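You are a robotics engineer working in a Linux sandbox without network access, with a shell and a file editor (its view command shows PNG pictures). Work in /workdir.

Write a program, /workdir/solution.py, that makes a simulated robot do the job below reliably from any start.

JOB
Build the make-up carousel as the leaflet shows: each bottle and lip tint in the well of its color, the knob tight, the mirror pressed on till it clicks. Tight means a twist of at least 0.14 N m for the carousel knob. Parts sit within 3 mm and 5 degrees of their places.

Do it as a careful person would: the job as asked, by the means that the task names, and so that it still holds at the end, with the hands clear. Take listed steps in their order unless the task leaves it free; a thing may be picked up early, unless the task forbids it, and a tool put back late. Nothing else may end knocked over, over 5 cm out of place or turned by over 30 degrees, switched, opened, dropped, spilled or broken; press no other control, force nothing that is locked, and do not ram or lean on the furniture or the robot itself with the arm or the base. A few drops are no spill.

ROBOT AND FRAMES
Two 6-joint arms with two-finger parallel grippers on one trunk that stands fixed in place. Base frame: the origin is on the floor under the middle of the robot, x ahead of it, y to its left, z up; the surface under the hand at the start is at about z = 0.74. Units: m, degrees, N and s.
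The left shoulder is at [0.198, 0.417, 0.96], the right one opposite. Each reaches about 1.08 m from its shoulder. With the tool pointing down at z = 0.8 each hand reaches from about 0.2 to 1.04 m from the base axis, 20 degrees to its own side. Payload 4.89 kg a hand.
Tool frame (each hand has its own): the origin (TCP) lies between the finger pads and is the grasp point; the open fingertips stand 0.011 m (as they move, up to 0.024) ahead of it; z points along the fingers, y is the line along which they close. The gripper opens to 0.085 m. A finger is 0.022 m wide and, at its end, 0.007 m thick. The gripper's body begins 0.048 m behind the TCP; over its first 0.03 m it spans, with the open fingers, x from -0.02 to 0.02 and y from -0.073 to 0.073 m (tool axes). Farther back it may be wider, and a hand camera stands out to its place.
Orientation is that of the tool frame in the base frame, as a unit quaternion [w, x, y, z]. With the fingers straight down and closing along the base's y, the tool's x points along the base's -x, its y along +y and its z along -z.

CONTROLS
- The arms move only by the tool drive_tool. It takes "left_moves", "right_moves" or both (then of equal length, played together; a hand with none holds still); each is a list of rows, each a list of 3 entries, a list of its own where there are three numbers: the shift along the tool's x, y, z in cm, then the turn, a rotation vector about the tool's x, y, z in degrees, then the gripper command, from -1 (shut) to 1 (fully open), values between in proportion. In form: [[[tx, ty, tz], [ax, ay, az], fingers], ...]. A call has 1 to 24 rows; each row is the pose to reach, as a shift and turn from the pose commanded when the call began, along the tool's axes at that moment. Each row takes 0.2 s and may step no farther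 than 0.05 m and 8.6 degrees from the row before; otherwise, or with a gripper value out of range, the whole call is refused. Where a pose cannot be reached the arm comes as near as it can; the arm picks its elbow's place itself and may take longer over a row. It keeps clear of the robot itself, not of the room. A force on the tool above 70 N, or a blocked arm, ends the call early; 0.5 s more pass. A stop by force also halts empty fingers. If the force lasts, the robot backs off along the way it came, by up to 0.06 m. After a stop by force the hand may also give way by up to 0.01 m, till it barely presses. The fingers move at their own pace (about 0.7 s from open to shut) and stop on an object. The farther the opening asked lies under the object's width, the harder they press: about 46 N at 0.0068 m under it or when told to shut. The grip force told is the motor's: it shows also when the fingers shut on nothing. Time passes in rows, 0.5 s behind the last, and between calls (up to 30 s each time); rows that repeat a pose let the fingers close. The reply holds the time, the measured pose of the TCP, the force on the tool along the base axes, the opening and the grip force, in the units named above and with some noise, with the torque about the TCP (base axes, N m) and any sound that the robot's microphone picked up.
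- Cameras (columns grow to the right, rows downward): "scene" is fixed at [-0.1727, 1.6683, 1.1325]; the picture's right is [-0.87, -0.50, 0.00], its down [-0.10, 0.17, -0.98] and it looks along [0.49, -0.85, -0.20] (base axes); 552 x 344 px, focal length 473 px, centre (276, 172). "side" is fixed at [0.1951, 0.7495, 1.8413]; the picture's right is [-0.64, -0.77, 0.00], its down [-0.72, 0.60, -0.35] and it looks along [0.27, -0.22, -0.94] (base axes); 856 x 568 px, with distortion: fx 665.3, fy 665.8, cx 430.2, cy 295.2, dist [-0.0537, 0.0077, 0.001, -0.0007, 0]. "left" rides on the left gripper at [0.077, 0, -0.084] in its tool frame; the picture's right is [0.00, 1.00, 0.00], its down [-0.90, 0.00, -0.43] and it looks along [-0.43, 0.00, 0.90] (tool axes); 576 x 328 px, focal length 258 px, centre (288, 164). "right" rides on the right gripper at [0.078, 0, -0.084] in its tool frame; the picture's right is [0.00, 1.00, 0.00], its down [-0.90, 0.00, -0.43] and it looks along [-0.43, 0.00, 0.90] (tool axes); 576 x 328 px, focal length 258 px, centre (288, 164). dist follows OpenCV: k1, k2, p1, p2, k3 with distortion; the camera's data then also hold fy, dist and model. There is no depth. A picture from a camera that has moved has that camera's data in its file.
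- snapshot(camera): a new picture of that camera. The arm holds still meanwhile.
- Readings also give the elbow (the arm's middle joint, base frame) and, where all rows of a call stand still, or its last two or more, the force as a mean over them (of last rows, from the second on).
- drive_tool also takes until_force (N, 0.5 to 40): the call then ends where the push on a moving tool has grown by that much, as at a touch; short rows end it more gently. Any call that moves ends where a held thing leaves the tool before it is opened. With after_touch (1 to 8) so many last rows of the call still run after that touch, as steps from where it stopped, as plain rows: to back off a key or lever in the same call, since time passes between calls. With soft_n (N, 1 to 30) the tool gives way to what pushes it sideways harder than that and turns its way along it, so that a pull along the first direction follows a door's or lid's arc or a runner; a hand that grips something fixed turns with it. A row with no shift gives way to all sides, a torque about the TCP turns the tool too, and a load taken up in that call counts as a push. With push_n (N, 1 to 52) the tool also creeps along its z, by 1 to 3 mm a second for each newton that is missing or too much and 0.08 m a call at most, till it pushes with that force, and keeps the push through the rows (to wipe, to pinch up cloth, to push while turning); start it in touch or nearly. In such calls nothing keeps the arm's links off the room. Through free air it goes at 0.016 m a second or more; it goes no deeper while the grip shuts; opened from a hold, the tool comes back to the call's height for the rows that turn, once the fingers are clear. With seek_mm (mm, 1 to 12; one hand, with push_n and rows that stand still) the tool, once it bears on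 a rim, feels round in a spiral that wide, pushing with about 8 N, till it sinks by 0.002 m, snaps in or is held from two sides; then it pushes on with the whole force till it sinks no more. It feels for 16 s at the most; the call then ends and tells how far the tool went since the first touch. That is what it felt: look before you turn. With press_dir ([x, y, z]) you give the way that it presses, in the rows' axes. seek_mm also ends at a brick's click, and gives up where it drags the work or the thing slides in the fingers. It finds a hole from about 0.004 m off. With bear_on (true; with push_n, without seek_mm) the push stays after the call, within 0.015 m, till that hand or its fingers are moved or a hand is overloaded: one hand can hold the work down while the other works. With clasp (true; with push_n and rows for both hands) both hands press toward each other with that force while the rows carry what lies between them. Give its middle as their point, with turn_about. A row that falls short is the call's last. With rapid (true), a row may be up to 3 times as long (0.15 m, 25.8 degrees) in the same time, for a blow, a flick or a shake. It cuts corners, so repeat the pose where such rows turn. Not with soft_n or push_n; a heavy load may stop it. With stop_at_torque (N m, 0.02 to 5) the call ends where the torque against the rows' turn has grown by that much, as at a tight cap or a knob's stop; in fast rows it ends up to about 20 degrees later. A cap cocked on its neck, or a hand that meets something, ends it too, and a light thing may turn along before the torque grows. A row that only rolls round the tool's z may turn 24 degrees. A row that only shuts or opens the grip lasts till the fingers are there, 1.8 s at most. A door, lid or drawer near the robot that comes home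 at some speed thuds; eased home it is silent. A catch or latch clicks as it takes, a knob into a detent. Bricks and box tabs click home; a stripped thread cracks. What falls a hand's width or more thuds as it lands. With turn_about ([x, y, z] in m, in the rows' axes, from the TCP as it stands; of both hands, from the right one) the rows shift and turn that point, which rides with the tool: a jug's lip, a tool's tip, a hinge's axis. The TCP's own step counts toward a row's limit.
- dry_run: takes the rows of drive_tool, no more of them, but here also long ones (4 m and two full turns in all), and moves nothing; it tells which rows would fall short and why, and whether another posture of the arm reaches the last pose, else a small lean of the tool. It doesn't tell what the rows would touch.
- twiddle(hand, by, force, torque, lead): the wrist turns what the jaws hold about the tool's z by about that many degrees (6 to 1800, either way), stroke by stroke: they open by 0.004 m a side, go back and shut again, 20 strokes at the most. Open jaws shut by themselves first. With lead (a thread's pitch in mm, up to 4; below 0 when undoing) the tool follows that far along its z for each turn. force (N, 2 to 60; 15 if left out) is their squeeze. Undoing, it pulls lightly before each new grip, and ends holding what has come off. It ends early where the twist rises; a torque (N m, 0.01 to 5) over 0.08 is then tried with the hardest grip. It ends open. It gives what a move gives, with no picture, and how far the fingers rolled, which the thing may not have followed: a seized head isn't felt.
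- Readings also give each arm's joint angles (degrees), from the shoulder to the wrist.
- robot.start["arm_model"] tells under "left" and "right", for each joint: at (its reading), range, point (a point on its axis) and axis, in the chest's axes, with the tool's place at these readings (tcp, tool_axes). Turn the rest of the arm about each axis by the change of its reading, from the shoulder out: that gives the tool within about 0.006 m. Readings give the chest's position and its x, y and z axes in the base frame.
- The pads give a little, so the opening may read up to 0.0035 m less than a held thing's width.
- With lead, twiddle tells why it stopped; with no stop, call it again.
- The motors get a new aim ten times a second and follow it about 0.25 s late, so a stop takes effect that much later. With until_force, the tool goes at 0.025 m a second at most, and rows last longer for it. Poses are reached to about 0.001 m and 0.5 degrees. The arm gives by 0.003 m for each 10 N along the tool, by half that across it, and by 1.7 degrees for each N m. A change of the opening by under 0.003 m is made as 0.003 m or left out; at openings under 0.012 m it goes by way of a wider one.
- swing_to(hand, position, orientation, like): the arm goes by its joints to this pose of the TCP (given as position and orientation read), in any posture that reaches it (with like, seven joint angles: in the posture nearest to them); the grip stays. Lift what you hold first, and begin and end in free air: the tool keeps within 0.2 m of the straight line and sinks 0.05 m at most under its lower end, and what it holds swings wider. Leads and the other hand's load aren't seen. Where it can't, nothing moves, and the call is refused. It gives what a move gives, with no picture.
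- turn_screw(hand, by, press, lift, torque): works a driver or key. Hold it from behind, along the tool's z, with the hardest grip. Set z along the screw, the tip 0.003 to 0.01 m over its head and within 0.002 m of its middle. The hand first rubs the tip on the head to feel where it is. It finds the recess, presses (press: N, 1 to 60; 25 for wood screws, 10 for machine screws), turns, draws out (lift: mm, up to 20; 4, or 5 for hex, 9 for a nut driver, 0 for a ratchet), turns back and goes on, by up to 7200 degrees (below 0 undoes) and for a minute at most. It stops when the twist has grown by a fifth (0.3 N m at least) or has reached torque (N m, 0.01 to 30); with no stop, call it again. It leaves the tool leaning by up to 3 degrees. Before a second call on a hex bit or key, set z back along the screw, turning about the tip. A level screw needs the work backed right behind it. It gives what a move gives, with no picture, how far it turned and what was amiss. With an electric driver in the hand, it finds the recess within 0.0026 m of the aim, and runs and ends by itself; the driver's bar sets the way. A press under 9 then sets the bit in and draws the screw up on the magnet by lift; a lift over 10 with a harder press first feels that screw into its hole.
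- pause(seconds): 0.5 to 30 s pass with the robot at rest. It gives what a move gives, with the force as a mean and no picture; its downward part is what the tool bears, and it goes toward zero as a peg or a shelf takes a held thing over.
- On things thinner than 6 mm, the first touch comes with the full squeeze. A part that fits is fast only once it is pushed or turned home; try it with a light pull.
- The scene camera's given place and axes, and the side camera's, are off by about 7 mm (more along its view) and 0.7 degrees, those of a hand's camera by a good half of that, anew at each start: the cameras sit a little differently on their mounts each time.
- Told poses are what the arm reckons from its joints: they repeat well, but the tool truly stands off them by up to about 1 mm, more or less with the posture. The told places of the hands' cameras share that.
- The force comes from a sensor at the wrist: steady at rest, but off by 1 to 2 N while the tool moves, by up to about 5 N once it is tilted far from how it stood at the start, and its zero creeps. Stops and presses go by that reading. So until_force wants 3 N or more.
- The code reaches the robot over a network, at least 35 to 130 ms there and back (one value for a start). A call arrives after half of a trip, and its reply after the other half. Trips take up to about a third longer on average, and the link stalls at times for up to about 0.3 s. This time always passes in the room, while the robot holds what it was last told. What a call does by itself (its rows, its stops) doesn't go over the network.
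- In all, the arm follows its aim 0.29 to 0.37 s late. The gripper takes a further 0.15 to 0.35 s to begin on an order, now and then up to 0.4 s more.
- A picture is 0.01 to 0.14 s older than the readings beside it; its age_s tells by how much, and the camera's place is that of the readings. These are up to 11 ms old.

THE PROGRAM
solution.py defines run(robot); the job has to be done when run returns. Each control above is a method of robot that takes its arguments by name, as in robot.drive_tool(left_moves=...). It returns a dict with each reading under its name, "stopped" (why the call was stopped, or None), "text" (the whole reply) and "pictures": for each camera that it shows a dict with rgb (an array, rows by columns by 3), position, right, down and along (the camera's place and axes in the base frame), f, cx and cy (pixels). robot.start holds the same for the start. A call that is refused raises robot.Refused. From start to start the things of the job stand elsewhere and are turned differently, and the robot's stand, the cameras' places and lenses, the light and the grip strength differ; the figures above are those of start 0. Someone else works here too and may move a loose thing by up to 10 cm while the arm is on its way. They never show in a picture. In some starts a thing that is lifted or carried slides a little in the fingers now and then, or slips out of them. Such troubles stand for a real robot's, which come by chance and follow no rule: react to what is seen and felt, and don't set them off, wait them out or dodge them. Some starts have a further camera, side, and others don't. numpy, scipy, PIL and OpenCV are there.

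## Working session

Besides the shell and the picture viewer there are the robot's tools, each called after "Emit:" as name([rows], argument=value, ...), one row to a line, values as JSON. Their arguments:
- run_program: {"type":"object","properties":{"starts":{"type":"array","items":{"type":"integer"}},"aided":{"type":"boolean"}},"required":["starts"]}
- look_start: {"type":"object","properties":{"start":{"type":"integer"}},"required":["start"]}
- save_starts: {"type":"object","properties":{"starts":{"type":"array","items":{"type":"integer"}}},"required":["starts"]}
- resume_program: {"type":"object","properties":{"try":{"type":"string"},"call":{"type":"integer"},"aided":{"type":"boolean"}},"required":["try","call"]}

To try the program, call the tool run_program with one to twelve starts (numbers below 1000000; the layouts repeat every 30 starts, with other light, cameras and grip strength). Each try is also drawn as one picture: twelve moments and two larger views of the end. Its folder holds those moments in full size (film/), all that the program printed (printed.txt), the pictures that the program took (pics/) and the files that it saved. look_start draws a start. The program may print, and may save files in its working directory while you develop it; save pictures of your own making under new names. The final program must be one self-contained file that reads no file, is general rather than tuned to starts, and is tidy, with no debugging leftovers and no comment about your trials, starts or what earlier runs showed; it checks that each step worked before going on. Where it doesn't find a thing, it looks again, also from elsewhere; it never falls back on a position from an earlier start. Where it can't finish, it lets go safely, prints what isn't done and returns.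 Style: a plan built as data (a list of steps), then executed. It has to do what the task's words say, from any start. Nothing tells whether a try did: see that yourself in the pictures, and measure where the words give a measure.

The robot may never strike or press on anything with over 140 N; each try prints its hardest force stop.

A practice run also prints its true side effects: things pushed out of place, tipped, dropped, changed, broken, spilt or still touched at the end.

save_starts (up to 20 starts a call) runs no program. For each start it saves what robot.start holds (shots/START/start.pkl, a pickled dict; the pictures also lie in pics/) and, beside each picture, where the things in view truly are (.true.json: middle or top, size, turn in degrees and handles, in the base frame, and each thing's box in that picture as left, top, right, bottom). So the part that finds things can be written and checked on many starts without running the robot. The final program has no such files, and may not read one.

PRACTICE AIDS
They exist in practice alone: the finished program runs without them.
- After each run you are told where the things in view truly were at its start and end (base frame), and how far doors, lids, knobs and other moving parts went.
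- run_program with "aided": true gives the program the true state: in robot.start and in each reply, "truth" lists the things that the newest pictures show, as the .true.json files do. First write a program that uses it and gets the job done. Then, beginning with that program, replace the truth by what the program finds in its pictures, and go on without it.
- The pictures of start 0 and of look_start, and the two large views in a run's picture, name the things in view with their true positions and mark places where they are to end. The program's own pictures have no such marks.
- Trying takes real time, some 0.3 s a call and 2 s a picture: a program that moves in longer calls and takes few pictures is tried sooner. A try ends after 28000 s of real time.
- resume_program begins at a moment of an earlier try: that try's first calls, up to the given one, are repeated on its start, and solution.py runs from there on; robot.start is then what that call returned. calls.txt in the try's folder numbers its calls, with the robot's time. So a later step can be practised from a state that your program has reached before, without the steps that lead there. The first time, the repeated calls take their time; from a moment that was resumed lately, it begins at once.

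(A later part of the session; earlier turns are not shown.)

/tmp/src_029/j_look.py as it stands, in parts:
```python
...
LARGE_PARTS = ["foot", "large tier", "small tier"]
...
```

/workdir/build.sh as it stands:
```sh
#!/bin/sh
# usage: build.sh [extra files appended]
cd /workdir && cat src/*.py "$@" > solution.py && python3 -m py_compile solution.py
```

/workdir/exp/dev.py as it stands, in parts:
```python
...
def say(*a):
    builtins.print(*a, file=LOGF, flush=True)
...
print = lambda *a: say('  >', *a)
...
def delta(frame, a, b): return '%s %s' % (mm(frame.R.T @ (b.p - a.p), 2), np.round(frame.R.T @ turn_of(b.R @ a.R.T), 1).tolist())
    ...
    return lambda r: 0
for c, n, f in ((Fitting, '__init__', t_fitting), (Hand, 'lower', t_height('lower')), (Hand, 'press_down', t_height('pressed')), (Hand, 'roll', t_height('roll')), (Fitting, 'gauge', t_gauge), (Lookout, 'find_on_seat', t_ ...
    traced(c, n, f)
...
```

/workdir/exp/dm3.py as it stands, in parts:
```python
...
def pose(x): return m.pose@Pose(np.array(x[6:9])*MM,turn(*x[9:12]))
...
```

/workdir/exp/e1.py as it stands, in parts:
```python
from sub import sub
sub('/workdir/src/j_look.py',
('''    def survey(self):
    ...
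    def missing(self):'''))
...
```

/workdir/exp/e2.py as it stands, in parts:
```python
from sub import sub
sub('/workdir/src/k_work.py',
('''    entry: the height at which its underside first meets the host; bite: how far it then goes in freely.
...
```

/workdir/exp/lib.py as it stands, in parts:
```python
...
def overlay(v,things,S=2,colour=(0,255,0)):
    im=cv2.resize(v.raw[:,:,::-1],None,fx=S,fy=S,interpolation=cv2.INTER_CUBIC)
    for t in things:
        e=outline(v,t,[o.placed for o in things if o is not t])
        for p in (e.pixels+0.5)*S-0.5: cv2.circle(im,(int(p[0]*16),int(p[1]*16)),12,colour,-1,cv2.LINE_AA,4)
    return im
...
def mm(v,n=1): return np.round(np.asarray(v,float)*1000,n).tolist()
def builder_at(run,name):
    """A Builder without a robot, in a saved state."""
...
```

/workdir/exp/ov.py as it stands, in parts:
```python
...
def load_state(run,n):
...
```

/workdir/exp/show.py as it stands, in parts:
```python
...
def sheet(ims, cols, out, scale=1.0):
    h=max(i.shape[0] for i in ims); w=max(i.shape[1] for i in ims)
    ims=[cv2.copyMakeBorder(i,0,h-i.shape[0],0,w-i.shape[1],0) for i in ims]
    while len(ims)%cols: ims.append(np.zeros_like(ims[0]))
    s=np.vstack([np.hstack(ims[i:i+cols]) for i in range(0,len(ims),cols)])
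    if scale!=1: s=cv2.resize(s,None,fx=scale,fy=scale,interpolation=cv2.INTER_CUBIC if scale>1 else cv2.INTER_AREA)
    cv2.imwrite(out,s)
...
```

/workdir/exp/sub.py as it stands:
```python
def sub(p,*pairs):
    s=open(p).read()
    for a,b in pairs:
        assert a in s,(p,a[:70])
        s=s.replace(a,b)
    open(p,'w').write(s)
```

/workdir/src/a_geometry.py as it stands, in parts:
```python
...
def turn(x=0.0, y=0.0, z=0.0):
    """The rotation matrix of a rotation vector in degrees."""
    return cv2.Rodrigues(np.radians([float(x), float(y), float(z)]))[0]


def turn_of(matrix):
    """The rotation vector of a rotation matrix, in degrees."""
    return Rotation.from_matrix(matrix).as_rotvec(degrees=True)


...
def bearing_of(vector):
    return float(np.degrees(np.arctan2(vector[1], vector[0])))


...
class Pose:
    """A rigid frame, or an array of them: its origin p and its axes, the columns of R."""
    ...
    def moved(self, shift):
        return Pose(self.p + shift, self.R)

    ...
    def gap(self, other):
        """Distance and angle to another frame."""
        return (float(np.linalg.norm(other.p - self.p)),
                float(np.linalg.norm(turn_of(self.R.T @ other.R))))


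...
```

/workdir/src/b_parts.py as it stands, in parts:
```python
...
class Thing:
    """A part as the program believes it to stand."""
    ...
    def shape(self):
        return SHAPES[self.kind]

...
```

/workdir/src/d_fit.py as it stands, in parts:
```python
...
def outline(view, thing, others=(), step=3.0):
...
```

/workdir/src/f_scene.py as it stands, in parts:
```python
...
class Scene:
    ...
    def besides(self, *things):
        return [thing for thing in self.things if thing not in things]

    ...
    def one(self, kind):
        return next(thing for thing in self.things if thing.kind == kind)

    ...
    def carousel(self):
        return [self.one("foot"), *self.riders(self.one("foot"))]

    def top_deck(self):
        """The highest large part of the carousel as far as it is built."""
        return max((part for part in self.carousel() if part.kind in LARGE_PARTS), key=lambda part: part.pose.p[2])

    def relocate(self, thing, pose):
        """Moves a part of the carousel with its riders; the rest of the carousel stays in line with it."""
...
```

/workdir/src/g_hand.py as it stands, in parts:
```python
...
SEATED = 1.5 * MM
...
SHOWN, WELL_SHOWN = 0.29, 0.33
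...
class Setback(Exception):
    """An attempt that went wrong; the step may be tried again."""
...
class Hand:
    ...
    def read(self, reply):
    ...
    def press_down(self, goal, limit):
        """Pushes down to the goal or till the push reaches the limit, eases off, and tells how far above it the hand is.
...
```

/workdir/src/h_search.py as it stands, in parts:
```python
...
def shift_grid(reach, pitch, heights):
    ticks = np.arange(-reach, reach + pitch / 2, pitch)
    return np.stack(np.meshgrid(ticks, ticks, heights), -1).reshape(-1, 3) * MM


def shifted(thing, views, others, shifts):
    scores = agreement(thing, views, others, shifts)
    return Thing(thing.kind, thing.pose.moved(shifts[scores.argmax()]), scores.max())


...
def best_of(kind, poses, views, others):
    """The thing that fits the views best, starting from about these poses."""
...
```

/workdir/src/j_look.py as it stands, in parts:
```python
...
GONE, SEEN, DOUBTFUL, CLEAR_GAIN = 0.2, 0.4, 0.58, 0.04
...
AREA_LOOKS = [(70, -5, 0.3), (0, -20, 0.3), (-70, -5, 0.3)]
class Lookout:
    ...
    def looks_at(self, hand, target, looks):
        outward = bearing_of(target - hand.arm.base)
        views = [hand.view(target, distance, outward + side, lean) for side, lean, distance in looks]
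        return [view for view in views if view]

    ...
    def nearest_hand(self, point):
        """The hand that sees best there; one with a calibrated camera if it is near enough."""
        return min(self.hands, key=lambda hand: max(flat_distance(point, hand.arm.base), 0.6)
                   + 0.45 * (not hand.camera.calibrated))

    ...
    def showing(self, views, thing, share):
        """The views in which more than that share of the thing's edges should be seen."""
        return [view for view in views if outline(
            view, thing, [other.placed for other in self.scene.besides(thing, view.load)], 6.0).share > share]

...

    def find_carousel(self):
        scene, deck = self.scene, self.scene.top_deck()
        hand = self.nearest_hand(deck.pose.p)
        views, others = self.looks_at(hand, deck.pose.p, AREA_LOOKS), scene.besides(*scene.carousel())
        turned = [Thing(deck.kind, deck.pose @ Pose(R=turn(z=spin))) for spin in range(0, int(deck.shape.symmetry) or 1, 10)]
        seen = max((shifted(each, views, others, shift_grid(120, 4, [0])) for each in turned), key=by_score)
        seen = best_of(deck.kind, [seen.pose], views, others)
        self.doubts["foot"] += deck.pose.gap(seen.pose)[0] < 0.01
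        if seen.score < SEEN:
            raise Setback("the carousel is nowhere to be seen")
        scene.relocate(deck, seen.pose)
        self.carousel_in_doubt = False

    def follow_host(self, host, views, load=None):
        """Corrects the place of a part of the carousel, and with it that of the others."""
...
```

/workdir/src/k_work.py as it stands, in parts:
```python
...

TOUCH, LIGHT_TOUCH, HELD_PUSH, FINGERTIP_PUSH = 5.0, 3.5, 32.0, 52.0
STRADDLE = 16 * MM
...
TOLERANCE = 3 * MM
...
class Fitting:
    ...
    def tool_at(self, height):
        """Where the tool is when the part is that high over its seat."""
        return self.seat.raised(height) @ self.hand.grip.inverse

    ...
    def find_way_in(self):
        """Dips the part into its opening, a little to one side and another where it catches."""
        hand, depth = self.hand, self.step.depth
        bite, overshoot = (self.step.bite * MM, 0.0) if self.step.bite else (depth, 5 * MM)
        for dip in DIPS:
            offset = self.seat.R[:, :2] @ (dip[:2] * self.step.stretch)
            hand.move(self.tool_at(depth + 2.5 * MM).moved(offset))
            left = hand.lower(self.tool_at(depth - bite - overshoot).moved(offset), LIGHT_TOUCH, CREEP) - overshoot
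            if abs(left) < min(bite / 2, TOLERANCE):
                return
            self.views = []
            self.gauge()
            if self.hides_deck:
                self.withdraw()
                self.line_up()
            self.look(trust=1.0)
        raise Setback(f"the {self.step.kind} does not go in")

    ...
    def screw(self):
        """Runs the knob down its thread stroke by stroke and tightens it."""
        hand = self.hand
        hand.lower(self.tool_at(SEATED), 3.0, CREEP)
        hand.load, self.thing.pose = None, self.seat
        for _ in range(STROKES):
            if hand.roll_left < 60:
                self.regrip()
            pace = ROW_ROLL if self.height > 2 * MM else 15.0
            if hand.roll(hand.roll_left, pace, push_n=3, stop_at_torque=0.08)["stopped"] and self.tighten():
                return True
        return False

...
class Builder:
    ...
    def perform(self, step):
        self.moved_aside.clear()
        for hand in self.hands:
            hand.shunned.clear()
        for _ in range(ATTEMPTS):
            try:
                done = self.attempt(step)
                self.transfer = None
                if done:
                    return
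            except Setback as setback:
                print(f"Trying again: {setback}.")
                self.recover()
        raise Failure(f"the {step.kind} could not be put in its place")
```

```bash
cd /workdir && cat src/f_scene.py; sed -n 296,317p src/g_hand.py; sed -n 1,14p src/j_look.py
```

```text
# ---------------------------------------------------------------------------
# What the program knows of the table
# ---------------------------------------------------------------------------

LEAFLET_LENGTH, LEAFLET_LEAN = 0.32, 24.0


class Scene:
    def __init__(self):
        self.level = TABLE_LEVEL + TRAY_THICKNESS
        self.tray, self.tray_half = Pose(), np.zeros(2)
        self.tray_rim = np.zeros((0, 3))
        self.leaflet = KDTree(np.zeros((0, 3)))
        self.things = []

    def set_tray(self, pose, half):
        self.tray, self.tray_half = pose, half
        corners = BOX_CORNERS[[0, 2, 6, 4, 0]] * [*half, 0]
        self.tray_rim = pose @ np.vstack([np.linspace(a, b, 160) for a, b in itertools.pairwise(corners)])

    def set_leaflet(self, left, right):
        """Covers the leaflet with points, given the ends of its lower edge."""
        back = np.cross(UP, unit(right - left))
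        slope = np.cos(np.radians(LEAFLET_LEAN)) * UP + np.sin(np.radians(LEAFLET_LEAN)) * back
        edge = np.linspace(left, right, 45) - 0.006 * back
        self.leaflet = KDTree(np.vstack([edge + slope * rise for rise in np.arange(0, LEAFLET_LENGTH, 0.01)]))

    def past_tray_edge(self, points):
        """How far outside the tray's outline the points lie; below zero on the tray."""
        return (np.abs((self.tray.inverse @ points)[..., :2]) - self.tray_half).max(-1)

    def ground(self, points):
        return self.level - TRAY_THICKNESS * (self.past_tray_edge(points) > 0)

    def height_over_ground(self, points):
        return float((points[:, 2] - self.ground(points)).min())

    def on_ground(self, shape, pose):
        return pose.raised(-self.height_over_ground(pose @ shape.cloud))

    def at_rest(self, pose):
        """How a part that is let go in this pose comes to stand: one that is tipped a little rights itself."""
        if 2 < pose.tilt < 45:
            return Pose([*pose.p[:2], self.level], turn_onto(pose.axis, UP) @ pose.R)
        return pose

    def is_above_ground(self, solids, pose):
        corners = pose @ solids.corners
        return (self.height_over_ground(corners) > 0.4 * MM
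                and (corners[:, 2].min() > self.level or clearance(solids, pose, self.tray_rim, MM) > 0.4 * MM))

    def besides(self, *things):
        return [thing for thing in self.things if thing not in things]

    def loose(self, kind=None):
        return [thing for thing in self.things
                if thing.host is None and thing.kind in KIT and kind in (None, thing.kind)]

    def one(self, kind):
        return next(thing for thing in self.things if thing.kind == kind)

    def large_parts(self):
        return [thing for thing in self.things if thing.kind in LARGE_PARTS]

    def poses(self):
        return {thing: thing.pose for thing in self.things}

    def restore(self, poses):
        for thing in self.things:
            thing.pose = poses[thing]

    def missing(self, wanted=KIT):
        kinds = list(wanted)
        for thing in self.things:
            if thing.kind in kinds:
                kinds.remove(thing.kind)
        return kinds

    def riders(self, host):
        """All that has been put on the host, and on that in turn."""
        return [rider for thing in self.things if thing.host is host for rider in [thing, *self.riders(thing)]]

    def carousel(self):
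        return [self.one("foot"), *self.riders(self.one("foot"))]

    def top_deck(self):
        """The highest large part of the carousel as far as it is built."""
        return max((part for part in self.carousel() if part.kind in LARGE_PARTS), key=lambda part: part.pose.p[2])

    def relocate(self, thing, pose):
        """Moves a part of the carousel with its riders; the rest of the carousel stays in line with it."""
        shift = (pose.p - thing.pose.p) * [1, 1, 0]
        for each in self.carousel():
            each.pose = each.pose.moved(shift)
        change, thing.pose = pose @ thing.pose.inverse, pose
        for each in self.riders(thing):
            each.pose = change @ each.pose

    def obstacles(self, without=(), near=None):
        points = np.vstack([self.leaflet.data] + [thing.pose @ thing.shape.cloud for thing in self.besides(*without)])
        return points if near is None else points[np.linalg.norm(points - near, axis=1) < 0.36]

    def gaps_to_things(self, points):
        """How far each point is from a ball round the nearest thing."""
        middles = np.reshape([thing.middle for thing in self.things], (-1, 3))
        gaps = np.linalg.norm(points[..., None, :] - middles, axis=-1) - [thing.shape.extent for thing in self.things]
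        return gaps.min(-1, initial=np.inf)

    def free_spots(self, thing, centre, count):
        """Places on the tray with the most room for the thing, at an easy reach from an arm's base."""
        spots = level_grid(self.tray, self.tray_half - thing.shape.radius - 0.015, 0.01).reshape(-1, 3)
        room = KDTree(self.obstacles([thing])[:, :2]).query(spots[:, :2])[0]
        room = np.minimum(room, np.linalg.norm(spots - self.one("foot").pose.p, axis=1) - SHAPES["large tier"].radius)
        merit = np.minimum(room, 0.13) - 0.2 * np.abs(np.linalg.norm((spots - centre)[:, :2], axis=1) - 0.58)
        merit[room < thing.shape.extent + 0.005] = -np.inf
        merit -= 0.05 * (np.linalg.norm((spots - thing.middle)[:, :2], axis=1) < 0.05)
        for _ in range(count):
            if merit.max() > -np.inf:
                spot = spots[merit.argmax()]
                merit[np.linalg.norm(spots - spot, axis=1) < 0.06] = -np.inf
                yield spot


def level_grid(frame, half, pitch):
    xs, ys = (np.arange(-h, h + pitch / 2, pitch) for h in half)
    return frame @ np.stack(np.meshgrid(xs, ys, 0.0), -1)[:, :, 0]


def clearance(solids, frame, obstacles, within=0.02):
    """The least distance from solids, given in a frame, to obstacle points."""
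    local = frame.inverse @ obstacles
    extent = (np.abs(solids.R) @ solids.half[..., None])[..., 0] + within
    low, high = solids.p - extent, solids.p + extent
    local = local[((local > low.min(0)) & (local < high.max(0))).all(1)]
    near = ((local > low[:, None]) & (local < high[:, None])).all(2).any(0)
    return float(solids.distance(local[near]).min(initial=within))


            self.shunned.append(pose)
        return found

    def park(self):
        if self.pose.gap(self.rest)[0] > 0.02 and not self.travel(self.rest):
            raise Setback(f"no way to park the {self.side} arm")

    def view(self, target, distance, heading, lean, spread=90):
        """A picture of the target, taken as nearly as can be from the direction asked, or None."""
        solids, obstacles = self.solids(), self.scene.obstacles([self.load], target)
        options = sorted(itertools.product(range(-spread, spread + 1, 15), range(-30, 46, 5)),
                         key=lambda option: 0.3 * abs(option[0]) + abs(option[1] - lean))
        poses = (Pose(target, tool_axes(heading + side, tilt)) @ Pose(-(CAMERA_ON_TOOL @ (UP * (distance + back))))
                 for side, tilt in options for back in (0.0, 0.02, 0.06))
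        free = (pose for pose in poses if self.can_take(pose) and clearance(solids, pose, obstacles) > 0.015
                and solids.lowest(pose) > self.scene.level + TRANSIT_HEIGHT)
        for pose in itertools.islice(free, 0, 70, 7):
            if self.travel(pose):
                return self.look()
        return None


# ---------------------------------------------------------------------------
# Looking over the table
# ---------------------------------------------------------------------------

FIXTURES = ["cup"] * 4 + ["peg"]
GONE, SEEN, DOUBTFUL, CLEAR_GAIN = 0.2, 0.4, 0.58, 0.04
NEAR_SPINS, ALL_SPINS = range(-12, 13, 2), range(0, 360, 3)

# A load's freedom in a fit: in mm along and in degrees about the pads' level axis, their line of closing, and up.
CENTRED, SWUNG, SLID = ((0.1, 1, 0.2), (0.1, 0.1, 2)), ((1, 1, 0.2), (1, 5, 2)), ((1, 1, 1), (0.1, 1, 2))

# Places ahead of the robot at which to look for the tray.
TABLE_LOOKS = [(0.55, 0.45), (0.55, 0.0), (0.5, 0.8), (0.55, -0.3), (0.85, 0.3)]
# Looks at the tray: where, in shares of its half sizes, from how far, and the tool's lean.
```

```bash
cd /workdir && sed -n '/CP 4 /,/CP 5 /p' runs/046_start130/log.txt | cut -c1-130 | grep -v "seen\|load p" | head -48; echo ...; grep -h "^  > lower" -B1 runs/046_start13[1-9]/log.txt | head -0; for s in 1 2 3 4 5 6 7 8 9; do echo "13$s: $(grep -c '> gauge' runs/046_start13$s/log.txt) gauges: $(awk '/^CP/{k=$2} /> gauge/{printf "%s ", k}' runs/046_start13$s/log.txt)"; done
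```

```text
CP 4 call 225 t=354 cpu=145 pic=63 divider
  take #227 divider left c3 lean 7 world 7/7 tip [0.0, -0.0, 23.0] gap 6
    #234 drive {'until_force': 7.0} z=795.8 F=[-0.3, 1.0, 0.5] w=16.0 | 
  host large tier 0.83 [-0.04, -0.14, -0.36] [-0.0, -0.0, 0.0]
    #243 drive {'until_force': 5.0} z=844.0 F=[-0.1, 0.5, 0.8] w=4.1 | 
  > lower h=14.7 left=-0.6 tw=-0.01
  host large tier 0.81 [0.05, 0.0, 0.11] [-0.0, 0.0, 0.0]
    #246 drive {'until_force': 3.5} z=836.6 F=[-0.6, 0.5, 0.2] w=4.1 | stopped in row 10: TOUCH
  > lower h=7.4 left=12.4 tw=-0.01
    #249 drive {'until_force': 3.5} z=840.1 F=[-0.9, 0.4, 1.1] w=4.1 | stopped in row 18: TOUCH
  > lower h=10.9 left=8.6 tw=-0.02
  > gauge [-0.05, -0.0, -0.4] [0.0, -0.0, 0.0]
  host large tier 0.81 [0.08, -0.58, -0.01] [0.0, 0.0, 0.1]
    #253 drive {'until_force': 3.5} z=836.9 F=[-0.9, 0.9, 1.4] w=4.1 | stopped in row 9: TOUCH
  > lower h=8.1 left=13.1 tw=0.01
    #256 drive {'until_force': 3.5} z=839.8 F=[-0.8, 0.3, 1.2] w=4.1 | stopped in row 18: TOUCH
  > lower h=11.0 left=8.7 tw=-0.02
  > gauge [-0.04, 0.0, -0.31] [-0.0, 0.0, -0.0]
  host large tier 0.8 [0.02, 0.01, 0.1] [0.0, 0.0, 0.1]
    #260 drive {'until_force': 3.5} z=837.2 F=[-0.4, 0.7, 1.3] w=4.1 | stopped in row 8: TOUCH
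  > lower h=8.8 left=13.8 tw=0.04
    #263 drive {'until_force': 3.5} z=839.9 F=[-0.7, 0.7, 1.3] w=4.1 | stopped in row 18: TOUCH
  > lower h=11.5 left=9.2 tw=-0.04
  > gauge [0.02, -0.0, 0.18] [-0.0, -0.0, -0.0]
  host large tier 0.81 [-0.31, -0.05, 0.02] [-0.0, -0.0, -0.2]
    #267 drive {'until_force': 3.5} z=837.6 F=[-0.5, 0.8, 1.2] w=4.1 | stopped in row 8: TOUCH
  > lower h=9.0 left=14.0 tw=0.02
    #270 drive {'until_force': 3.5} z=839.9 F=[-0.8, 0.6, 1.2] w=4.1 | stopped in row 18: TOUCH
  > lower h=11.3 left=9.0 tw=-0.03
  > gauge [-0.0, -0.0, -0.03] [0.0, 0.0, 0.0]
  host large tier 0.81 [-0.11, -0.21, -0.06] [-0.0, -0.0, -0.4]
    #274 drive {'until_force': 3.5} z=837.8 F=[-0.8, 1.2, 1.5] w=4.1 | stopped in row 9: TOUCH
  > lower h=9.1 left=14.1 tw=0.04
    #277 drive {'until_force': 3.5} z=839.8 F=[-0.1, 0.9, 1.3] w=4.1 | stopped in row 18: TOUCH
  > lower h=11.1 left=8.8 tw=0.0
  > gauge [-0.02, 0.0, -0.18] [0.0, -0.0, 0.0]
  host large tier 0.81 [0.04, 0.01, 0.1] [-0.1, 0.0, -0.5]
    #281 drive {'until_force': 3.5} z=838.1 F=[-0.6, 1.0, 1.2] w=4.1 | stopped in row 8: TOUCH
  > lower h=9.7 left=14.7 tw=-0.03
    #284 drive {'until_force': 3.5} z=840.1 F=[-0.6, 0.5, 1.5] w=4.1 | stopped in row 18: TOUCH
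  > lower h=11.7 left=9.4 tw=-0.02
  > gauge [0.05, 0.0, 0.38] [0.0, 0.0, 0.0]
  host large tier 0.8 [-0.31, 0.15, 0.14] [-0.0, 0.0, -0.3]
    #288 drive {'until_force': 3.5} z=836.9 F=[-0.6, 0.8, 1.8] w=4.1 | stopped in row 9: TOUCH
  > lower h=8.2 left=13.2 tw=-0.03
    #291 drive {'until_force': 3.5} z=840.0 F=[-0.9, 0.2, 1.3] w=4.1 | stopped in row 18: TOUCH
  > lower h=11.3 left=9.0 tw=-0.01
  > gauge [-0.0, -0.0, -0.0] [0.0, -0.0, 0.0]
...
131: 1 gauges: 4 
132: 0 gauges: 
133: 0 gauges: 
134: 1 gauges: 9 
135: 3 gauges: 13 13 18 
136: 0 gauges: 
137: 0 gauges: 
138: 0 gauges: 
139: 1 gauges: 13 
```

```bash
cd /workdir && cat src/b_parts.py; grep -n "^def \|^class " src/h_search.py src/d_fit.py; sed -n '/^def fitted_upright/,/^def search/p' src/h_search.py | head -120
```

```text
# ---------------------------------------------------------------------------
# The parts of the kit. Each frame stands in the middle of the part's underside.
# ---------------------------------------------------------------------------

BOTTLES = ("red", "teal", "yellow", "blue")
TINTS = ("pink", "orange", "purple", "brown")
KIT = ("foot", "bearing", "large tier", *["divider"] * 4, *[f"{colour} bottle" for colour in BOTTLES], "spacer",
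       "small tier", "washer", "knob", *[f"{colour} tint" for colour in TINTS], "mirror")
LARGE_PARTS = ["foot", "large tier", "small tier"]
TABLE_LEVEL, TRAY_THICKNESS = 0.740, 0.008
PLATE = 5.2
SLOT_RADIUS = 57.0
MIRROR_RADIUS, MIRROR_CENTRE = 26.0, 41.0
WELLS = {colour: toward(45 + 90 * i)[:2] * 65.0 for i, colour in enumerate(BOTTLES)}
WELLS |= {colour: toward(90 * i)[:2] * 38.0 for i, colour in enumerate(TINTS)}


def rim(radius, level, at=(0.0, 0.0)):
    """A round edge that takes up no room, as that of a hole or a thin lip."""
    return cylinder(radius, level, level, "", "t", at)


def slot_pieces(index):
    frame = Pose(R=turn(z=90 * index))
    return [box((35, 81), (side * 2.25, side * 5.25), (PLATE, 16.6), "cream", "x", frame)
            for side in (-1, 1)] + [
        box((start, start + 3), (-5.3, 5.3), (PLATE, 15), "cream", "", frame)
        for start in (25.5, 85.6)]


def well_pieces(colours, radius, top):
    return [cylinder(radius, PLATE, top, colour, "tbs", WELLS[colour]) for colour in colours]


def mirror_layer(radius, back, front, paint, edges):
    """A layer of the mirror's plate, whose glass faces -y."""
    return cylinder(radius, back, front, paint, edges, (0, 0, MIRROR_CENTRE), turn(x=90))


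@dataclass
class Shape:
    """A kind of part.

    symmetry: the turn about its axis after which it looks the same, 0 for a round part.
    flips: either end may be up. tilts: the tilts at which it can rest.
    """
    pieces: list
    height: float
    symmetry: float = 0.0
    flips: bool = False
    tilts: tuple = (0,)

    def __post_init__(self):
        self.cloud = surface_points(self.pieces, 4 * MM)
        self.middle = UP * self.height / 2
        self.radius = float(np.hypot(self.cloud[:, 0], self.cloud[:, 1]).max())
        self.shiny = {piece.paint for piece in self.pieces} <= {"gold", "steel", ""}
        self.extent = float(np.linalg.norm(self.cloud - self.middle, axis=1).max())

    def stances(self):
        """Its poses at rest, with its middle over the origin."""
        poses = [Pose(-turn(x=tilt) @ self.middle, turn(x=tilt)) for tilt in self.tilts]
        poses = [pose.raised(-Solids((pose, self.pieces)).lowest()) for pose in poses]
        return [Pose() if pose.tilt < 1 else pose for pose in poses]


SHAPES = {
    "foot": Shape([cylinder(60, 0, 4), cylinder(70, 4, 17, "marble", "tb"), cylinder(67.1, 17, 20.3, "marble", "t"),
                   cylinder(4.7, 20.3, 146.5, "", "s"), cylinder(3.9, 146.5, 160.3, "", "ts")], 0.1615),
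    "bearing": Shape([cylinder(23.8, 0.3, 8.5, "steel", "tb"), rim(5.1, 8.5)], 0.0088, 0, True, (0, 15)),
    "large tier": Shape([cylinder(92, 0, PLATE, "cream"), rim(92.2, 7.7), cylinder(13, PLATE, 33.5, "cream", "ts"),
                         rim(5.1, 33.5), *well_pieces(BOTTLES, 17.05, 16.0),
                         *[piece for i in range(4) for piece in slot_pieces(i)]], 0.034, 360),
    "divider": Shape([box((-28, 28), (-2, 2), (2, 40.5), "rose", "z"), box((-26, 26), (-2, 2), (0, 3), "rose"),
                      box((-18.5, 18.5), (-2, 2), (0, 50), "rose", "x"),
                      *[cylinder(radius, -2, 2, "rose", "s", (side * (28 - radius), 0, level), turn(x=90))
                        for side in (-1, 1) for radius, level in ((2, 2), (9.5, 40.5))]], 0.050, 180, tilts=(0, 90)),
    "spacer": Shape([cylinder(12.7, 0, 45.9, "gold", "tbs"), rim(6.7, 45.9)], 0.046, 0, True, (0, 90)),
    "small tier": Shape([cylinder(54, 0, PLATE, "cream"), rim(54.3, 7.7), cylinder(12.9, PLATE, 37.6, "cream", "ts"),
                         rim(5.2, 37.6), *well_pieces(TINTS, 12.0, 16.4)], 0.038, 360),
    "washer": Shape([cylinder(12.8, 0, 1.5, "iron", "t"), rim(4.4, 1.5)], 0.0015, 0, True),
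    "knob": Shape([cylinder(13.5, 0, 1.5, "gold"), cylinder(15, 1.5, 15.7, "gold", "tbs"),
                   cylinder(12, 15.7, 19.2, "gold"), cylinder(5, 19.2, 29, "gold", "ts"), rim(4.2, 0)], 0.0295, tilts=(0, 22, 90, 127)),
    "mirror": Shape([cylinder(10.7, 0, 12.2, "gold", "tbs"), cylinder(6, 12.2, 16, "gold"),
                     mirror_layer(24, -3.5, -1.5, "gold", "b"), mirror_layer(MIRROR_RADIUS, -1.5, 3.5, "gold", "tbs"),
                     mirror_layer(23.5, 3.0, 3.7, "", "t")], 0.067, 360, tilts=(0, 97, -97)),
    "cup": Shape([cylinder(12.3, 0, 6, "shade", "tb"), rim(9.6, 6)], 0.006),
    "peg": Shape([cylinder(4.2, 0, 10, "shade", "tbs")], 0.010),
    "pedestal": Shape([cylinder(8, 0, 8.8), cylinder(4.2, 8.8, 14.8, "", "t")], 0.015),
    "rack": Shape([box((-35, 35), (side * 2.4, side * 6.4), (0, 10)) for side in (-1, 1)], 0.010, 180),
}
SHAPES |= {f"{colour} bottle": Shape([cylinder(12, 0, 1.8, colour), cylinder(13.7, 1.8, 28, colour, "bs"),
                                      cylinder(11.5, 28, 33.6, colour), cylinder(7.85, 33.6, 61, "black", "tbs")],
                                     0.062, tilts=(0, 90))
           for colour in BOTTLES}
SHAPES |= {f"{colour} tint": Shape([cylinder(8.6, 0.5, 22, "gold", "bs"), cylinder(9, 22, 65.3, colour, "tbs")],
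                                   0.066, tilts=(0, 90))
           for colour in TINTS}

# Parts that come on a stand, with the height at which they rest on it.
STANDS = {"divider": ("rack", 0.0), "washer": ("pedestal", 8.8 * MM)}
SHAPES |= {f"{kind} on {stand}": Shape(
    [replace(piece, pose=piece.pose.raised(height)) for piece in SHAPES[kind].pieces] + SHAPES[stand].pieces,
    SHAPES[kind].height + height, SHAPES[kind].symmetry) for kind, (stand, height) in STANDS.items()}


@dataclass(eq=False)
class Thing:
    """A part as the program believes it to stand."""
    kind: str
    pose: Pose
    score: float = 0.0
    host: "Thing" = None

    @property
    def shape(self):
        return SHAPES[self.kind]

    @property
    def placed(self):
        return self.pose, self.shape.pieces

    @property
    def middle(self):
        return self.pose @ self.shape.middle


src/h_search.py:12:def painted(views, points, paint):
src/h_search.py:23:def largest_patch(mask, least):
src/h_search.py:29:def find_tray(views, level):
src/h_search.py:47:def find_leaflet(scene, views):
src/h_search.py:64:def probes(kind, up):
src/h_search.py:81:class PaintVolume:
src/h_search.py:144:def agreement(thing, views, others, shifts=np.zeros((1, 3))):
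src/h_search.py:173:def by_score(thing):
src/h_search.py:177:def shift_grid(reach, pitch, heights):
src/h_search.py:182:def shifted(thing, views, others, shifts):
src/h_search.py:187:def fitted(thing, views, others):
src/h_search.py:194:def fitted_upright(thing, views, others):
src/h_search.py:202:def wobbles(thing):
src/h_search.py:210:def best_of(kind, poses, views, others):
src/h_search.py:233:def likeliest(kind, poses, views, others):
src/h_search.py:237:def best_spin(thing, views, others, spins):
src/h_search.py:243:def overlap(a, b):
src/h_search.py:251:def resting_tie(thing, views):
src/h_search.py:261:def search(scene, views, kinds, known, region=None, least=FOUND, deck=None):
src/h_search.py:285:def off_stand(thing):
src/d_fit.py:37:def as_map(shares):
src/d_fit.py:42:def sample(image, pixels):
src/d_fit.py:52:def tally(image, pixels, moves):
src/d_fit.py:59:def hue_chart(name):
src/d_fit.py:67:class Camera:
src/d_fit.py:92:class Sight:
src/d_fit.py:116:class View(Sight):
src/d_fit.py:174:def piece_edges(piece, eye, spacing):
src/d_fit.py:200:class Outline:
src/d_fit.py:208:def in_the_way(view, thing, others):
src/d_fit.py:220:def outline(view, thing, others=(), step=3.0):
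src/d_fit.py:242:def edge_strength(view, pixels, normals):
src/d_fit.py:251:def nearest_edges(view, pixels, normals, reach):
src/d_fit.py:265:def best_shift(view, edges, reach):
src/d_fit.py:273:def edge_equations(view, pose, edges, reach, shift):
src/d_fit.py:288:class Tie:
src/d_fit.py:302:def fit(things, ties, views, others=(), search=0, reaches=(3, 2, 1.5, 1.5), mount_tie=None):
def fitted_upright(thing, views, others):
    thing = Thing(thing.kind, thing.pose)
    upright = Pose(thing.pose.p, turn_onto(thing.pose.axis, UP) @ thing.pose.R)
    fit([thing], [Tie(upright, (2, 2, 0.5), (0.05, 0.05, 10))], views, others, search=6)
    thing.score = agreement(thing, views, others)[0]
    return thing


def wobbles(thing):
    """The thing turned a little about those of its axes about which it can be, and would look, different."""
    tipped = thing.pose.tilt > 2 or thing.shape.symmetry == 360
    axes = thing.pose.R.T[[tipped or thing.kind == "divider", tipped, thing.shape.symmetry > 0]]
    return [Thing(thing.kind, thing.pose.turned(turn(*axis * angle), thing.middle))
            for axis in axes for angle in (-12, -8, -4, 4, 8, 12)]


def best_of(kind, poses, views, others):
    """The thing that fits the views best, starting from about these poses."""
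    deep = len(views) > 2
    coarse = shift_grid(7.5, 1.5, np.arange(-8, 9, 4) if deep else [0])
    fine = shift_grid(4.5, 0.75, np.arange(-6, 7, 1.5) if deep else [0])
    near = shift_grid(3, 1, np.arange(-6, 7, 2) if deep else [0])
    trials = sorted((shifted(Thing(kind, pose), views, others, coarse) for pose in poses), key=by_score)[-3:]
    if trials[-1].score < 0.25:
        return trials[-1]
    best = max((fitted(thing, views, others) for thing in trials), key=by_score)
    for _ in range(4):
        in_doubt = 0.3 < best.score and (best.score < SURE or best.pose.tilt > 2)
        turned = [shifted(thing, views, others, near) for thing in wobbles(best) if in_doubt]
        other = max([shifted(best, views, others, fine), *turned], key=by_score)
        if other not in turned and best.pose.gap(other.pose)[0] < 0.8 * MM:
            break
        other = fitted(other, views, others)
        if other.score < best.score + 0.005:
            break
        best = other
    return best


def likeliest(kind, poses, views, others):
    return max((Thing(kind, pose, agreement(Thing(kind, pose), views, others)[0]) for pose in poses), key=by_score)


def best_spin(thing, views, others, spins):
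    """The thing as the views show it to be turned about its axis, if it is a tier or the mirror."""
    spins = spins if thing.shape.symmetry == 360 else [0]
    return likeliest(thing.kind, [thing.pose @ Pose(R=turn(z=spin)) for spin in spins], views, others)


def overlap(a, b):
    """Whether two things take up much of the same room."""
    small, large = sorted((a, b), key=lambda thing: thing.shape.extent)
    if np.linalg.norm(a.middle - b.middle) > a.shape.extent + b.shape.extent:
        return False
    return (Solids(large.placed).distance(small.pose @ small.shape.cloud[::3]) < 1.5 * MM).mean() > 0.25


def resting_tie(thing, views):
    """A resting part's freedom in a fit: several views may also tell its height and a lean."""
    if thing.pose.tilt < 2:
        upright = Pose(thing.pose.p, turn_onto(thing.pose.axis, UP) @ thing.pose.R)
        return Tie(upright, (6, 6, 3 if len(views) > 2 else 0.7), (0.05, 0.05, 10), Pose(thing.middle))
    if len(views) > 2:
        return Tie(thing.pose, (6, 6, 3), (5, 5, 10), Pose(thing.middle))
    return Tie(thing.pose, (6, 6, 0.7), (0.3, 0.3, 10), Pose(thing.middle))


def search(scene, views, kinds, known, region=None, least=FOUND, deck=None):
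```

```bash
cd /workdir && rm -rf old/src_046 && cp -r src old/src_046 && cd exp && python3 - <<'E'
from sub import sub
sub('/workdir/src/k_work.py',
('TOUCH, LIGHT_TOUCH, HELD_PUSH, FINGERTIP_PUSH = 5.0, 3.5, 32.0, 52.0',
 'LIGHT_TOUCH, TOUCH, NUDGE, HELD_PUSH, FINGERTIP_PUSH = 3.5, 5.0, 11.0, 32.0, 52.0'),
('''        """Dips the part into its opening, a little to one side and another where it catches."""''',
 '''        """Dips the part into its opening, a little to one side and another where it catches; one that sticks part way
        in is nudged on."""'''),
('''            if abs(left) < min(bite / 2, TOLERANCE):
                return
''','''            if overshoot and TOLERANCE < left < depth - SEATED:
                left = hand.press_down(self.tool_at(0.0).moved(offset), NUDGE)
            if abs(left) < min(bite / 2, TOLERANCE):
                return
'''),
('''        """Runs the knob down its thread stroke by stroke and tightens it."""
        hand = self.hand
''','''        """Runs the knob down its thread stroke by stroke and tightens it, which may drag the carousel along."""
        hand, self.lookout.carousel_in_doubt = self.hand, True
'''),
('''        self.moved_aside.clear()
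''','''        self.moved_aside.clear()
        self.lookout.doubts["foot"] = 0
'''))
sub('/workdir/src/j_look.py',
('''    def find_carousel(self):
        scene, deck = self.scene, self.scene.top_deck()
        hand = self.nearest_hand(deck.pose.p)
        views, others = self.looks_at(hand, deck.pose.p, AREA_LOOKS), scene.besides(*scene.carousel())
        turned = [Thing(deck.kind, deck.pose @ Pose(R=turn(z=spin))) for spin in range(0, int(deck.shape.symmetry) or 1, 10)]
        seen = max((shifted(each, views, others, shift_grid(120, 4, [0])) for each in turned), key=by_score)
        seen = best_of(deck.kind, [seen.pose], views, others)
        self.doubts["foot"] += deck.pose.gap(seen.pose)[0] < 0.01
        if seen.score < SEEN:
            raise Setback("the carousel is nowhere to be seen")
        scene.relocate(deck, seen.pose)
        self.carousel_in_doubt = False
''','''    def find_deck(self, views, reach, spins):
        """The carousel's top deck as the views show it, within that many millimetres and at one of these turns."""
        deck, others = self.scene.top_deck(), self.scene.besides(*self.scene.carousel())
        turned = [Thing(deck.kind, deck.pose @ Pose(R=turn(z=spin))) for spin in (spins if deck.shape.symmetry else [0])]
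        seen = max((shifted(each, views, others, shift_grid(reach, 4, [0])) for each in turned), key=by_score)
        return best_of(deck.kind, [seen.pose], views, others)

    def find_carousel(self):
        """Finds the carousel, near its last place unless it shows clearly better elsewhere, and how its tiers are turned."""
        scene, deck = self.scene, self.scene.top_deck()
        views = self.looks_at(self.nearest_hand(deck.pose.p), deck.pose.p, AREA_LOOKS)
        near, anywhere = self.find_deck(views, 16, range(-20, 21, 5)), self.find_deck(views, 120, range(0, 360, 10))
        seen = anywhere if anywhere.score > near.score + CLEAR_GAIN else near
        self.doubts["foot"] += deck.pose.gap(seen.pose)[0] < 0.01
        if seen.score < SEEN:
            raise Setback("the carousel is nowhere to be seen")
        spin = turn_of(seen.pose.R @ deck.pose.R.T)[2]
        scene.relocate(scene.one("foot"), scene.one("foot").pose @ Pose(R=turn(z=spin)))
        scene.relocate(deck, seen.pose)
        for part in scene.carousel():
            if part.kind in LARGE_PARTS and self.showing(views, part, SHOWN):
                self.follow_host(part, views)
        self.carousel_in_doubt = False
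'''))
E
sed -n '/^def builder_at/,/^def [a-z_]*(/p' lib.py; sed -n '60,200p' lib.py | grep -n "^def "; cat ov.py
```

```text
def builder_at(run,name):
    """A Builder without a robot, in a saved state."""
    run=sorted(glob.glob('/workdir/runs/'+run+'*'))[0]; S=pickle.load(open(f'{run}/{name}.pkl','rb'))
    b=Builder(FakeRobot(int(run.split('start')[-1]))); sc=b.scene
    sc.things=[Thing(k,Pose(*p),s) for k,p,s,h in S['things']]
    for t,x in zip(sc.things,S['things']): t.host=None if x[3] is None else sc.things[x[3]]
    sc.set_tray(Pose(*S['tray'][0]),S['tray'][1]); sc.leaflet=KDTree(S['leaflet'])
    for h,(m,c,cal,asked,load,grip,pose,w) in zip(b.hands,S['hands']):
        h.camera.given,h.camera.error,h.camera.tray_colour,h.camera.calibrated,h.asked=Pose(*m[0]),Pose(*m[1]),c,cal,asked
        h.load,h.grip,h.pose,h.opening=None if load is None else sc.things[load],grip and Pose(*grip),Pose(*pose),w
    return b
4:def crop(v,t,others=(),S=None,size=150,draw=True,pad=1.3):
12:def crops(V,t,T=(),n=4,**k):
17:def mm(v,n=1): return np.round(np.asarray(v,float)*1000,n).tolist()
18:def builder_at(run,name):
# usage: ov.py run "[pic numbers]" cols scale [crop x0,y0,x1,y1] [nodraw]
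from lib import *
def load_state(run,n):
    S=pickle.load(open(f'/workdir/runs/{run}/st/{n:03d}.pkl','rb'))
    T=[Thing(k,Pose(*p),s) for k,p,s,h in S['things']]
    for t,x in zip(T,S['things']): t.host=None if x[3] is None else T[x[3]]
    m,c,cal,asked,load,grip,pose,w=S['hands'][S['side']=='right']
    fs=[f for f in sorted(glob.glob(f'/workdir/runs/{run}/pics/*.png'),key=lambda f:int(f.split('/')[-1].split('_')[0])) if f.endswith(('left.png','right.png')) and '/000_' not in f]
    f=fs[n-1+len(fs)-len(glob.glob(f'/workdir/runs/{run}/st/*.pkl'))]
    pic=json.load(open(f[:-4]+'.json')); pic['rgb']=cv2.imread(f)[:,:,::-1].copy()
    cam=Camera(pic,Pose(*pose)); cam.given,cam.error,cam.tray_colour=Pose(*m[0]),Pose(*m[1]),c
    v=View(pic['rgb'],cam,Pose(*pose),w,None if load is None else T[load],grip and Pose(*grip)); v.raw=pic['rgb']
    return v,T,S
if __name__=='__main__':
    run=glob.glob('/workdir/runs/'+sys.argv[1]+'*')[0].split('/')[-1]; sc=float(sys.argv[4]); ims=[]
    for n in eval(sys.argv[2]):
        v,T,S=load_state(run,n); v.raw=(255*(v.raw/255.)**0.8).astype(np.uint8)
        im=overlay(v,[] if len(sys.argv)>6 else T,sc)
        if len(sys.argv)>5 and sys.argv[5]!='-':
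            x0,y0,x1,y1=(np.array(eval(sys.argv[5]))*sc).astype(int); im=im[y0:y1,x0:x1].copy()
        cv2.putText(im,str(n),(3,14),0,0.5,(0,255,255),1); ims.append(im)
    sheet(ims,int(sys.argv[3]),'/workdir/pics/a.png')
```

```bash
cd /workdir/exp && export OMP_NUM_THREADS=1 OPENBLAS_NUM_THREADS=1 && cat > fc.py <<'E'
from ov import *
run='046_start130'
b=builder_at(run,'st/212'); V=[load_state(run,n)[0] for n in (212,213,214)]
for v in V: v.device=V[0].device
L=b.lookout; L.looks_at=lambda *a:V
for k in ('foot','large tier','small tier'): print(k,[round(outline(v,b.scene.one(k),[o.placed for o in b.scene.besides(b.scene.one(k))],6.0).share,2) for v in V])
f=L.follow_host
def g(h,v):
    r=f(h,v); print('follow',h.kind,round(r,2),mm(h.pose.p),round(bearing_of(h.pose.R[:,0]),1)); return r
L.follow_host=g
t=time.time(); L.find_carousel(); print(time.time()-t)
for k in ('foot','large tier','small tier'): h=b.scene.one(k); print(k,mm(h.pose.p),round(bearing_of(h.pose.R[:,0]),1))
sheet([overlay(v,b.scene.carousel(),1.5) for v in V],2,'/workdir/pics/a.png')
E
python3 fc.py
```

```text
foot [np.float64(0.0), np.float64(0.0), np.float64(0.0)]
large tier [np.float64(0.35), np.float64(0.31), np.float64(0.37)]
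small tier [np.float64(0.77), np.float64(0.76), np.float64(0.74)]
follow large tier 0.78 [768.8, 155.3, 777.7] 40.4
follow small tier 0.72 [768.8, 155.2, 857.5] 41.2
11.039725542068481
foot [768.8, 155.2, 747.7] -143.8
large tier [768.8, 155.2, 777.7] 40.4
small tier [768.8, 155.2, 857.5] 41.2
```

```bash
cd /workdir && echo '{"text":120,"resume":"046_start130","step":4,"until":5}' > dev.json && ./build.sh exp/dev.py; sed -n 224,227p runs/046_start130/calls.txt | cut -c1-120
```

```text
224 349.9 s snapshot
225 353.9 s pause
226 355.0 s dry_run
227 359.5 s drive_tool
```

Emit:
resume_program(try="046_start130", call=225, aided=true)

```text
start 130: the program crashed; ended at 354 s after 0 calls; force stops 0; side effects: none; picture: runs/047_start130/film.png
truly, at the start (base frame, m): carousel foot middle [0.774, 0.16, 0.829], turned -135.0 degrees; turntable bearing middle [0.733, 0.41, 0.751], turned -58.0 degrees; large carousel tier middle [1.01, 0.4, 0.765], turned 45.0 degrees; carousel divider middle [0.509, -0.064, 0.773], turned -135.0 degrees; carousel divider middle [0.535, -0.089, 0.773], turned -135.0 degrees; carousel divider middle [0.56, -0.115, 0.773], turned -135.0 degrees; carousel divider middle [0.585, -0.14, 0.773], turned -135.0 degrees; red nail lacquer middle [0.598, 0.173, 0.779], turned -87.0 degrees; teal nail lacquer middle [0.787, 0.445, 0.779], turned -4.0 degrees; yellow nail lacquer middle [0.493, 0.135, 0.779], turned -163.0 degrees; blue nail lacquer middle [0.878, 0.456, 0.779], turned -13.0 degrees; carousel spacer middle [0.632, 0.357, 0.752], turned 39.0 degrees; small carousel tier middle [0.622, -0.022, 0.767], turned 47.0 degrees; pink lip tint middle [0.631, 0.129, 0.781], turned 152.0 degrees; orange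 lip tint middle [0.663, 0.072, 0.781], turned -10.0 degrees; purple lip tint middle [0.624, 0.279, 0.781], turned 169.0 degrees
truly, at the end (base frame, m): carousel foot middle [0.774, 0.16, 0.829], turned -135.0 degrees; turntable bearing middle [0.773, 0.16, 0.772], turned -57.0 degrees; large carousel tier middle [0.773, 0.159, 0.794], turned 45.0 degrees; carousel divider middle [0.814, 0.2, 0.807], turned 45.0 degrees; carousel divider middle [0.733, 0.2, 0.807], turned 135.0 degrees; carousel divider middle [0.56, -0.115, 0.773], turned -135.0 degrees; carousel divider middle [0.585, -0.14, 0.773], turned -135.0 degrees; red nail lacquer middle [0.598, 0.173, 0.779], turned -87.0 degrees; teal nail lacquer middle [0.787, 0.445, 0.779], turned -4.0 degrees; yellow nail lacquer middle [0.493, 0.135, 0.779], turned -163.0 degrees; blue nail lacquer middle [0.878, 0.456, 0.779], turned -13.0 degrees; carousel spacer middle [0.632, 0.357, 0.752], turned 39.0 degrees; small carousel tier middle [0.622, -0.022, 0.767], turned 47.0 degrees; pink lip tint middle [0.631, 0.129, 0.781], turned 152.0 degrees; orange lip tint middle [0.663, 0.072, 0.781], turned -10.0 degrees; purple lip tint middle [0.624, 0.279, 0.781], turned 169.0 degrees
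Traceback (most recent call last):
  File "solution.py", line 2780, in run
    rng = np.random.default_rng(int(abs(sum(robot.start['right_position']) * 1e4)) + int(np.sum(robot.start['pictures']['left']['rgb'][::50, ::50])))
                                                                                                ~~~~~~~~~~~~~~~~~~~~~~~^^^^^^^^
KeyError: 'left'
```

```bash
cd /workdir && python3 - <<'E'
p='exp/dev.py'; s=open(p).read()
s=s.replace(" + int(np.sum(robot.start['pictures']['left']['rgb'][::50, ::50])))",")")
s=s.replace("for c, n, f in ((Fitting, '__init__', t_fitting),","""def t_car(self):
    old = [(k, self.scene.one(k).pose) for k in LARGE_PARTS if k not in self.scene.missing()]
    return lambda r: say('  > carousel', *[k[:5] + ' ' + delta(Pose(), p, self.scene.one(k).pose) for k, p in old])
for c, n, f in ((Lookout, 'find_carousel', t_car), (Fitting, '__init__', t_fitting),""")
open(p,'w').write(s)
E
./build.sh exp/dev.py
```

```text
(no output)
```

Emit:
resume_program(try="046_start130", call=225, aided=true)

```text
start 130: the program ran to its end; ended at 449 s after 67 calls; force stops 0; side effects: none; picture: runs/048_start130/film.png
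truly, at the start (base frame, m): carousel foot middle [0.774, 0.16, 0.829], turned -135.0 degrees; turntable bearing middle [0.733, 0.41, 0.751], turned -58.0 degrees; large carousel tier middle [1.01, 0.4, 0.765], turned 45.0 degrees; carousel divider middle [0.509, -0.064, 0.773], turned -135.0 degrees; carousel divider middle [0.535, -0.089, 0.773], turned -135.0 degrees; carousel divider middle [0.56, -0.115, 0.773], turned -135.0 degrees; carousel divider middle [0.585, -0.14, 0.773], turned -135.0 degrees; red nail lacquer middle [0.598, 0.173, 0.779], turned -87.0 degrees; teal nail lacquer middle [0.787, 0.445, 0.779], turned -4.0 degrees; yellow nail lacquer middle [0.493, 0.135, 0.779], turned -163.0 degrees; blue nail lacquer middle [0.878, 0.456, 0.779], turned -13.0 degrees; carousel spacer middle [0.632, 0.357, 0.752], turned 39.0 degrees; small carousel tier middle [0.622, -0.022, 0.767], turned 47.0 degrees; pink lip tint middle [0.631, 0.129, 0.781], turned 152.0 degrees; orange lip tint middle [0.663, 0.072, 0.781], turned -10.0 degrees; purple lip tint middle [0.624, 0.279, 0.781], turned 169.0 degrees
truly, at the end (base frame, m): carousel foot middle [0.774, 0.16, 0.829], turned -135.0 degrees; large carousel tier middle [0.773, 0.16, 0.794], turned 45.0 degrees; carousel divider middle [0.814, 0.2, 0.807], turned 46.0 degrees; carousel divider middle [0.733, 0.2, 0.807], turned 135.0 degrees; carousel divider middle [0.733, 0.12, 0.807], turned -135.0 degrees; carousel divider middle [0.814, 0.119, 0.807], turned 134.0 degrees; red nail lacquer middle [0.598, 0.173, 0.779], turned -87.0 degrees; teal nail lacquer middle [0.787, 0.445, 0.779], turned -4.0 degrees; yellow nail lacquer middle [0.493, 0.135, 0.779], turned -163.0 degrees; blue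 nail lacquer middle [0.878, 0.456, 0.779], turned -13.0 degrees; carousel spacer middle [0.632, 0.357, 0.752], turned 39.0 degrees; small carousel tier middle [0.622, -0.022, 0.767], turned 47.0 degrees; pink lip tint middle [0.631, 0.129, 0.781], turned 152.0 degrees; orange lip tint middle [0.663, 0.072, 0.781], turned -10.0 degrees; purple lip tint middle [0.624, 0.279, 0.781], turned 169.0 degrees; brown lip tint middle [0.916, 0.283, 0.781], turned -54.0 degrees
1 CPs []
```

```bash
cd /workdir && ./lg 048 130 | head -24; sed -n '/CP 4 /,/CP 5 /p' runs/046_start130/log.txt | grep "load p\|seen" | head -12 | cut -c1-140
```

```text
take #227 divider left c3 lean 7 world 7/7 tip [0,0,23.0] gap 6
seen divider 0.82 [0.16,-0.14,-0.75] [-0.1,0,-0.3] t0
#234 uf7.0 z=796.8 F=[-0.4,0.6,0.6] w=16.0 | 
seen divider 0.80 [0.05,0.01,0.04] [0,0,0.1] t0
load p5 0.74 [0.01,-0.1,0.01] [0,0,0.2] w4.1 TRUE [0,0,0] t0/0
load p6 0.79 [0,0.12,0.02] [-0.1,0,-0.4] w4.1 TRUE [0,0,0] t0/0
host large tier 0.84 [-0.15,0.1,-0.27] [0,0,-0.1]
#243 uf5.0 z=844.6 F=[0,0.7,0.3] w=4.1 | 
> lower h=14.9 left=-0.4 tw=-0.01
load p7 0.84 [0.01,0.03,0.02] [0,0,0] w4.1 TRUE [1.0,0,0] t1/1
host large tier 0.82 [0.1,-0.08,0.19] [0,0,0.1]
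#246 uf3.5 z=829.0 F=[-0.1,-0.1,1.2] w=4.1 | r 18: TOUCH
> lower h=-0.5 left=4.5 tw=-0.01
host large tier 0.83 [-0.06,-0.23,0.1] [0,0,0.1]
host large tier 0.82 [0.15,-0.31,-0.29] [0,0,0]
> seated divider 0.61 [0.2,0.6,-0.8] t0.0 drop 0 clicks 0
CP 5 call 263 t=408 cpu=12 pic=13 divider
take #265 divider left c3 lean -7 world 7/7 tip [-4.0,0,23.0] gap 6
seen divider 0.81 [0.3,0.11,-0.69] [0,0,0.1] t0
#272 uf7.0 z=796.8 F=[0.4,0.8,0.9] w=16.0 | 
seen divider 0.80 [-0.02,-0.09,0] [0,0,-0.1] t0
load p18 0.85 [0.02,-0.03,0.02] [0,0,0.1] w4.1 TRUE [0,0,0] t0/0
load p19 0.68 [0,0.02,0] [0,0,-0.2] w4.1 TRUE [0,0,0] t0/0
host large tier 0.82 [-0.23,0.12,0.43] [0,0,0.1]
  seen divider 0.81 [-0.12, -0.16, 0.11] [-0.1, -0.0, -0.3] t0
  seen divider 0.78 [0.04, 0.04, 0.0] [0.0, -0.0, 0.1] t0
  load p68 0.74 [0.02, -0.05, 0.02] [0.0, 0.0, 0.0] w4.1 TRUE [-0.0, 0.0, 1.0] t0/0
  load p69 0.78 [-0.01, 0.11, -0.02] [-0.1, -0.0, -0.6] w4.1 TRUE [-0.0, -0.0, 0.0] t1/0
  load p70 0.82 [0.0, 0.44, -0.01] [-0.1, 0.0, -0.6] w4.1 TRUE [0.0, -0.0, 1.0] t1/0
  load p71 0.77 [0.01, 0.05, 0.01] [-0.1, 0.0, -0.4] w4.1 TRUE [0.0, -1.0, 1.0] t0/0
  load p72 0.79 [0.01, 0.01, 0.01] [0.0, 0.0, -0.0] w4.1 TRUE [-0.0, -0.0, 0.0] t0/0
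  load p73 0.76 [0.01, 0.01, 0.01] [-0.0, 0.0, -0.0] w4.1 TRUE [1.0, -0.0, 1.0] t0/0
  load p74 0.75 [0.01, -0.0, 0.01] [0.0, 0.0, 0.0] w4.1 TRUE [0.0, -1.0, 1.0] t0/0
  load p75 0.75 [0.01, -0.0, 0.01] [-0.0, 0.0, -0.0] w4.1 TRUE [0.0, -0.0, 0.0] t0/0
  load p76 0.79 [-0.0, -0.0, 0.0] [0.0, -0.0, 0.1] w4.1 TRUE [-0.0, -1.0, 1.0] t0/0
  load p77 0.78 [0.0, 0.0, 0.01] [0.0, 0.0, -0.0] w4.1 TRUE [-0.0, -1.0, 1.0] t0/0
```

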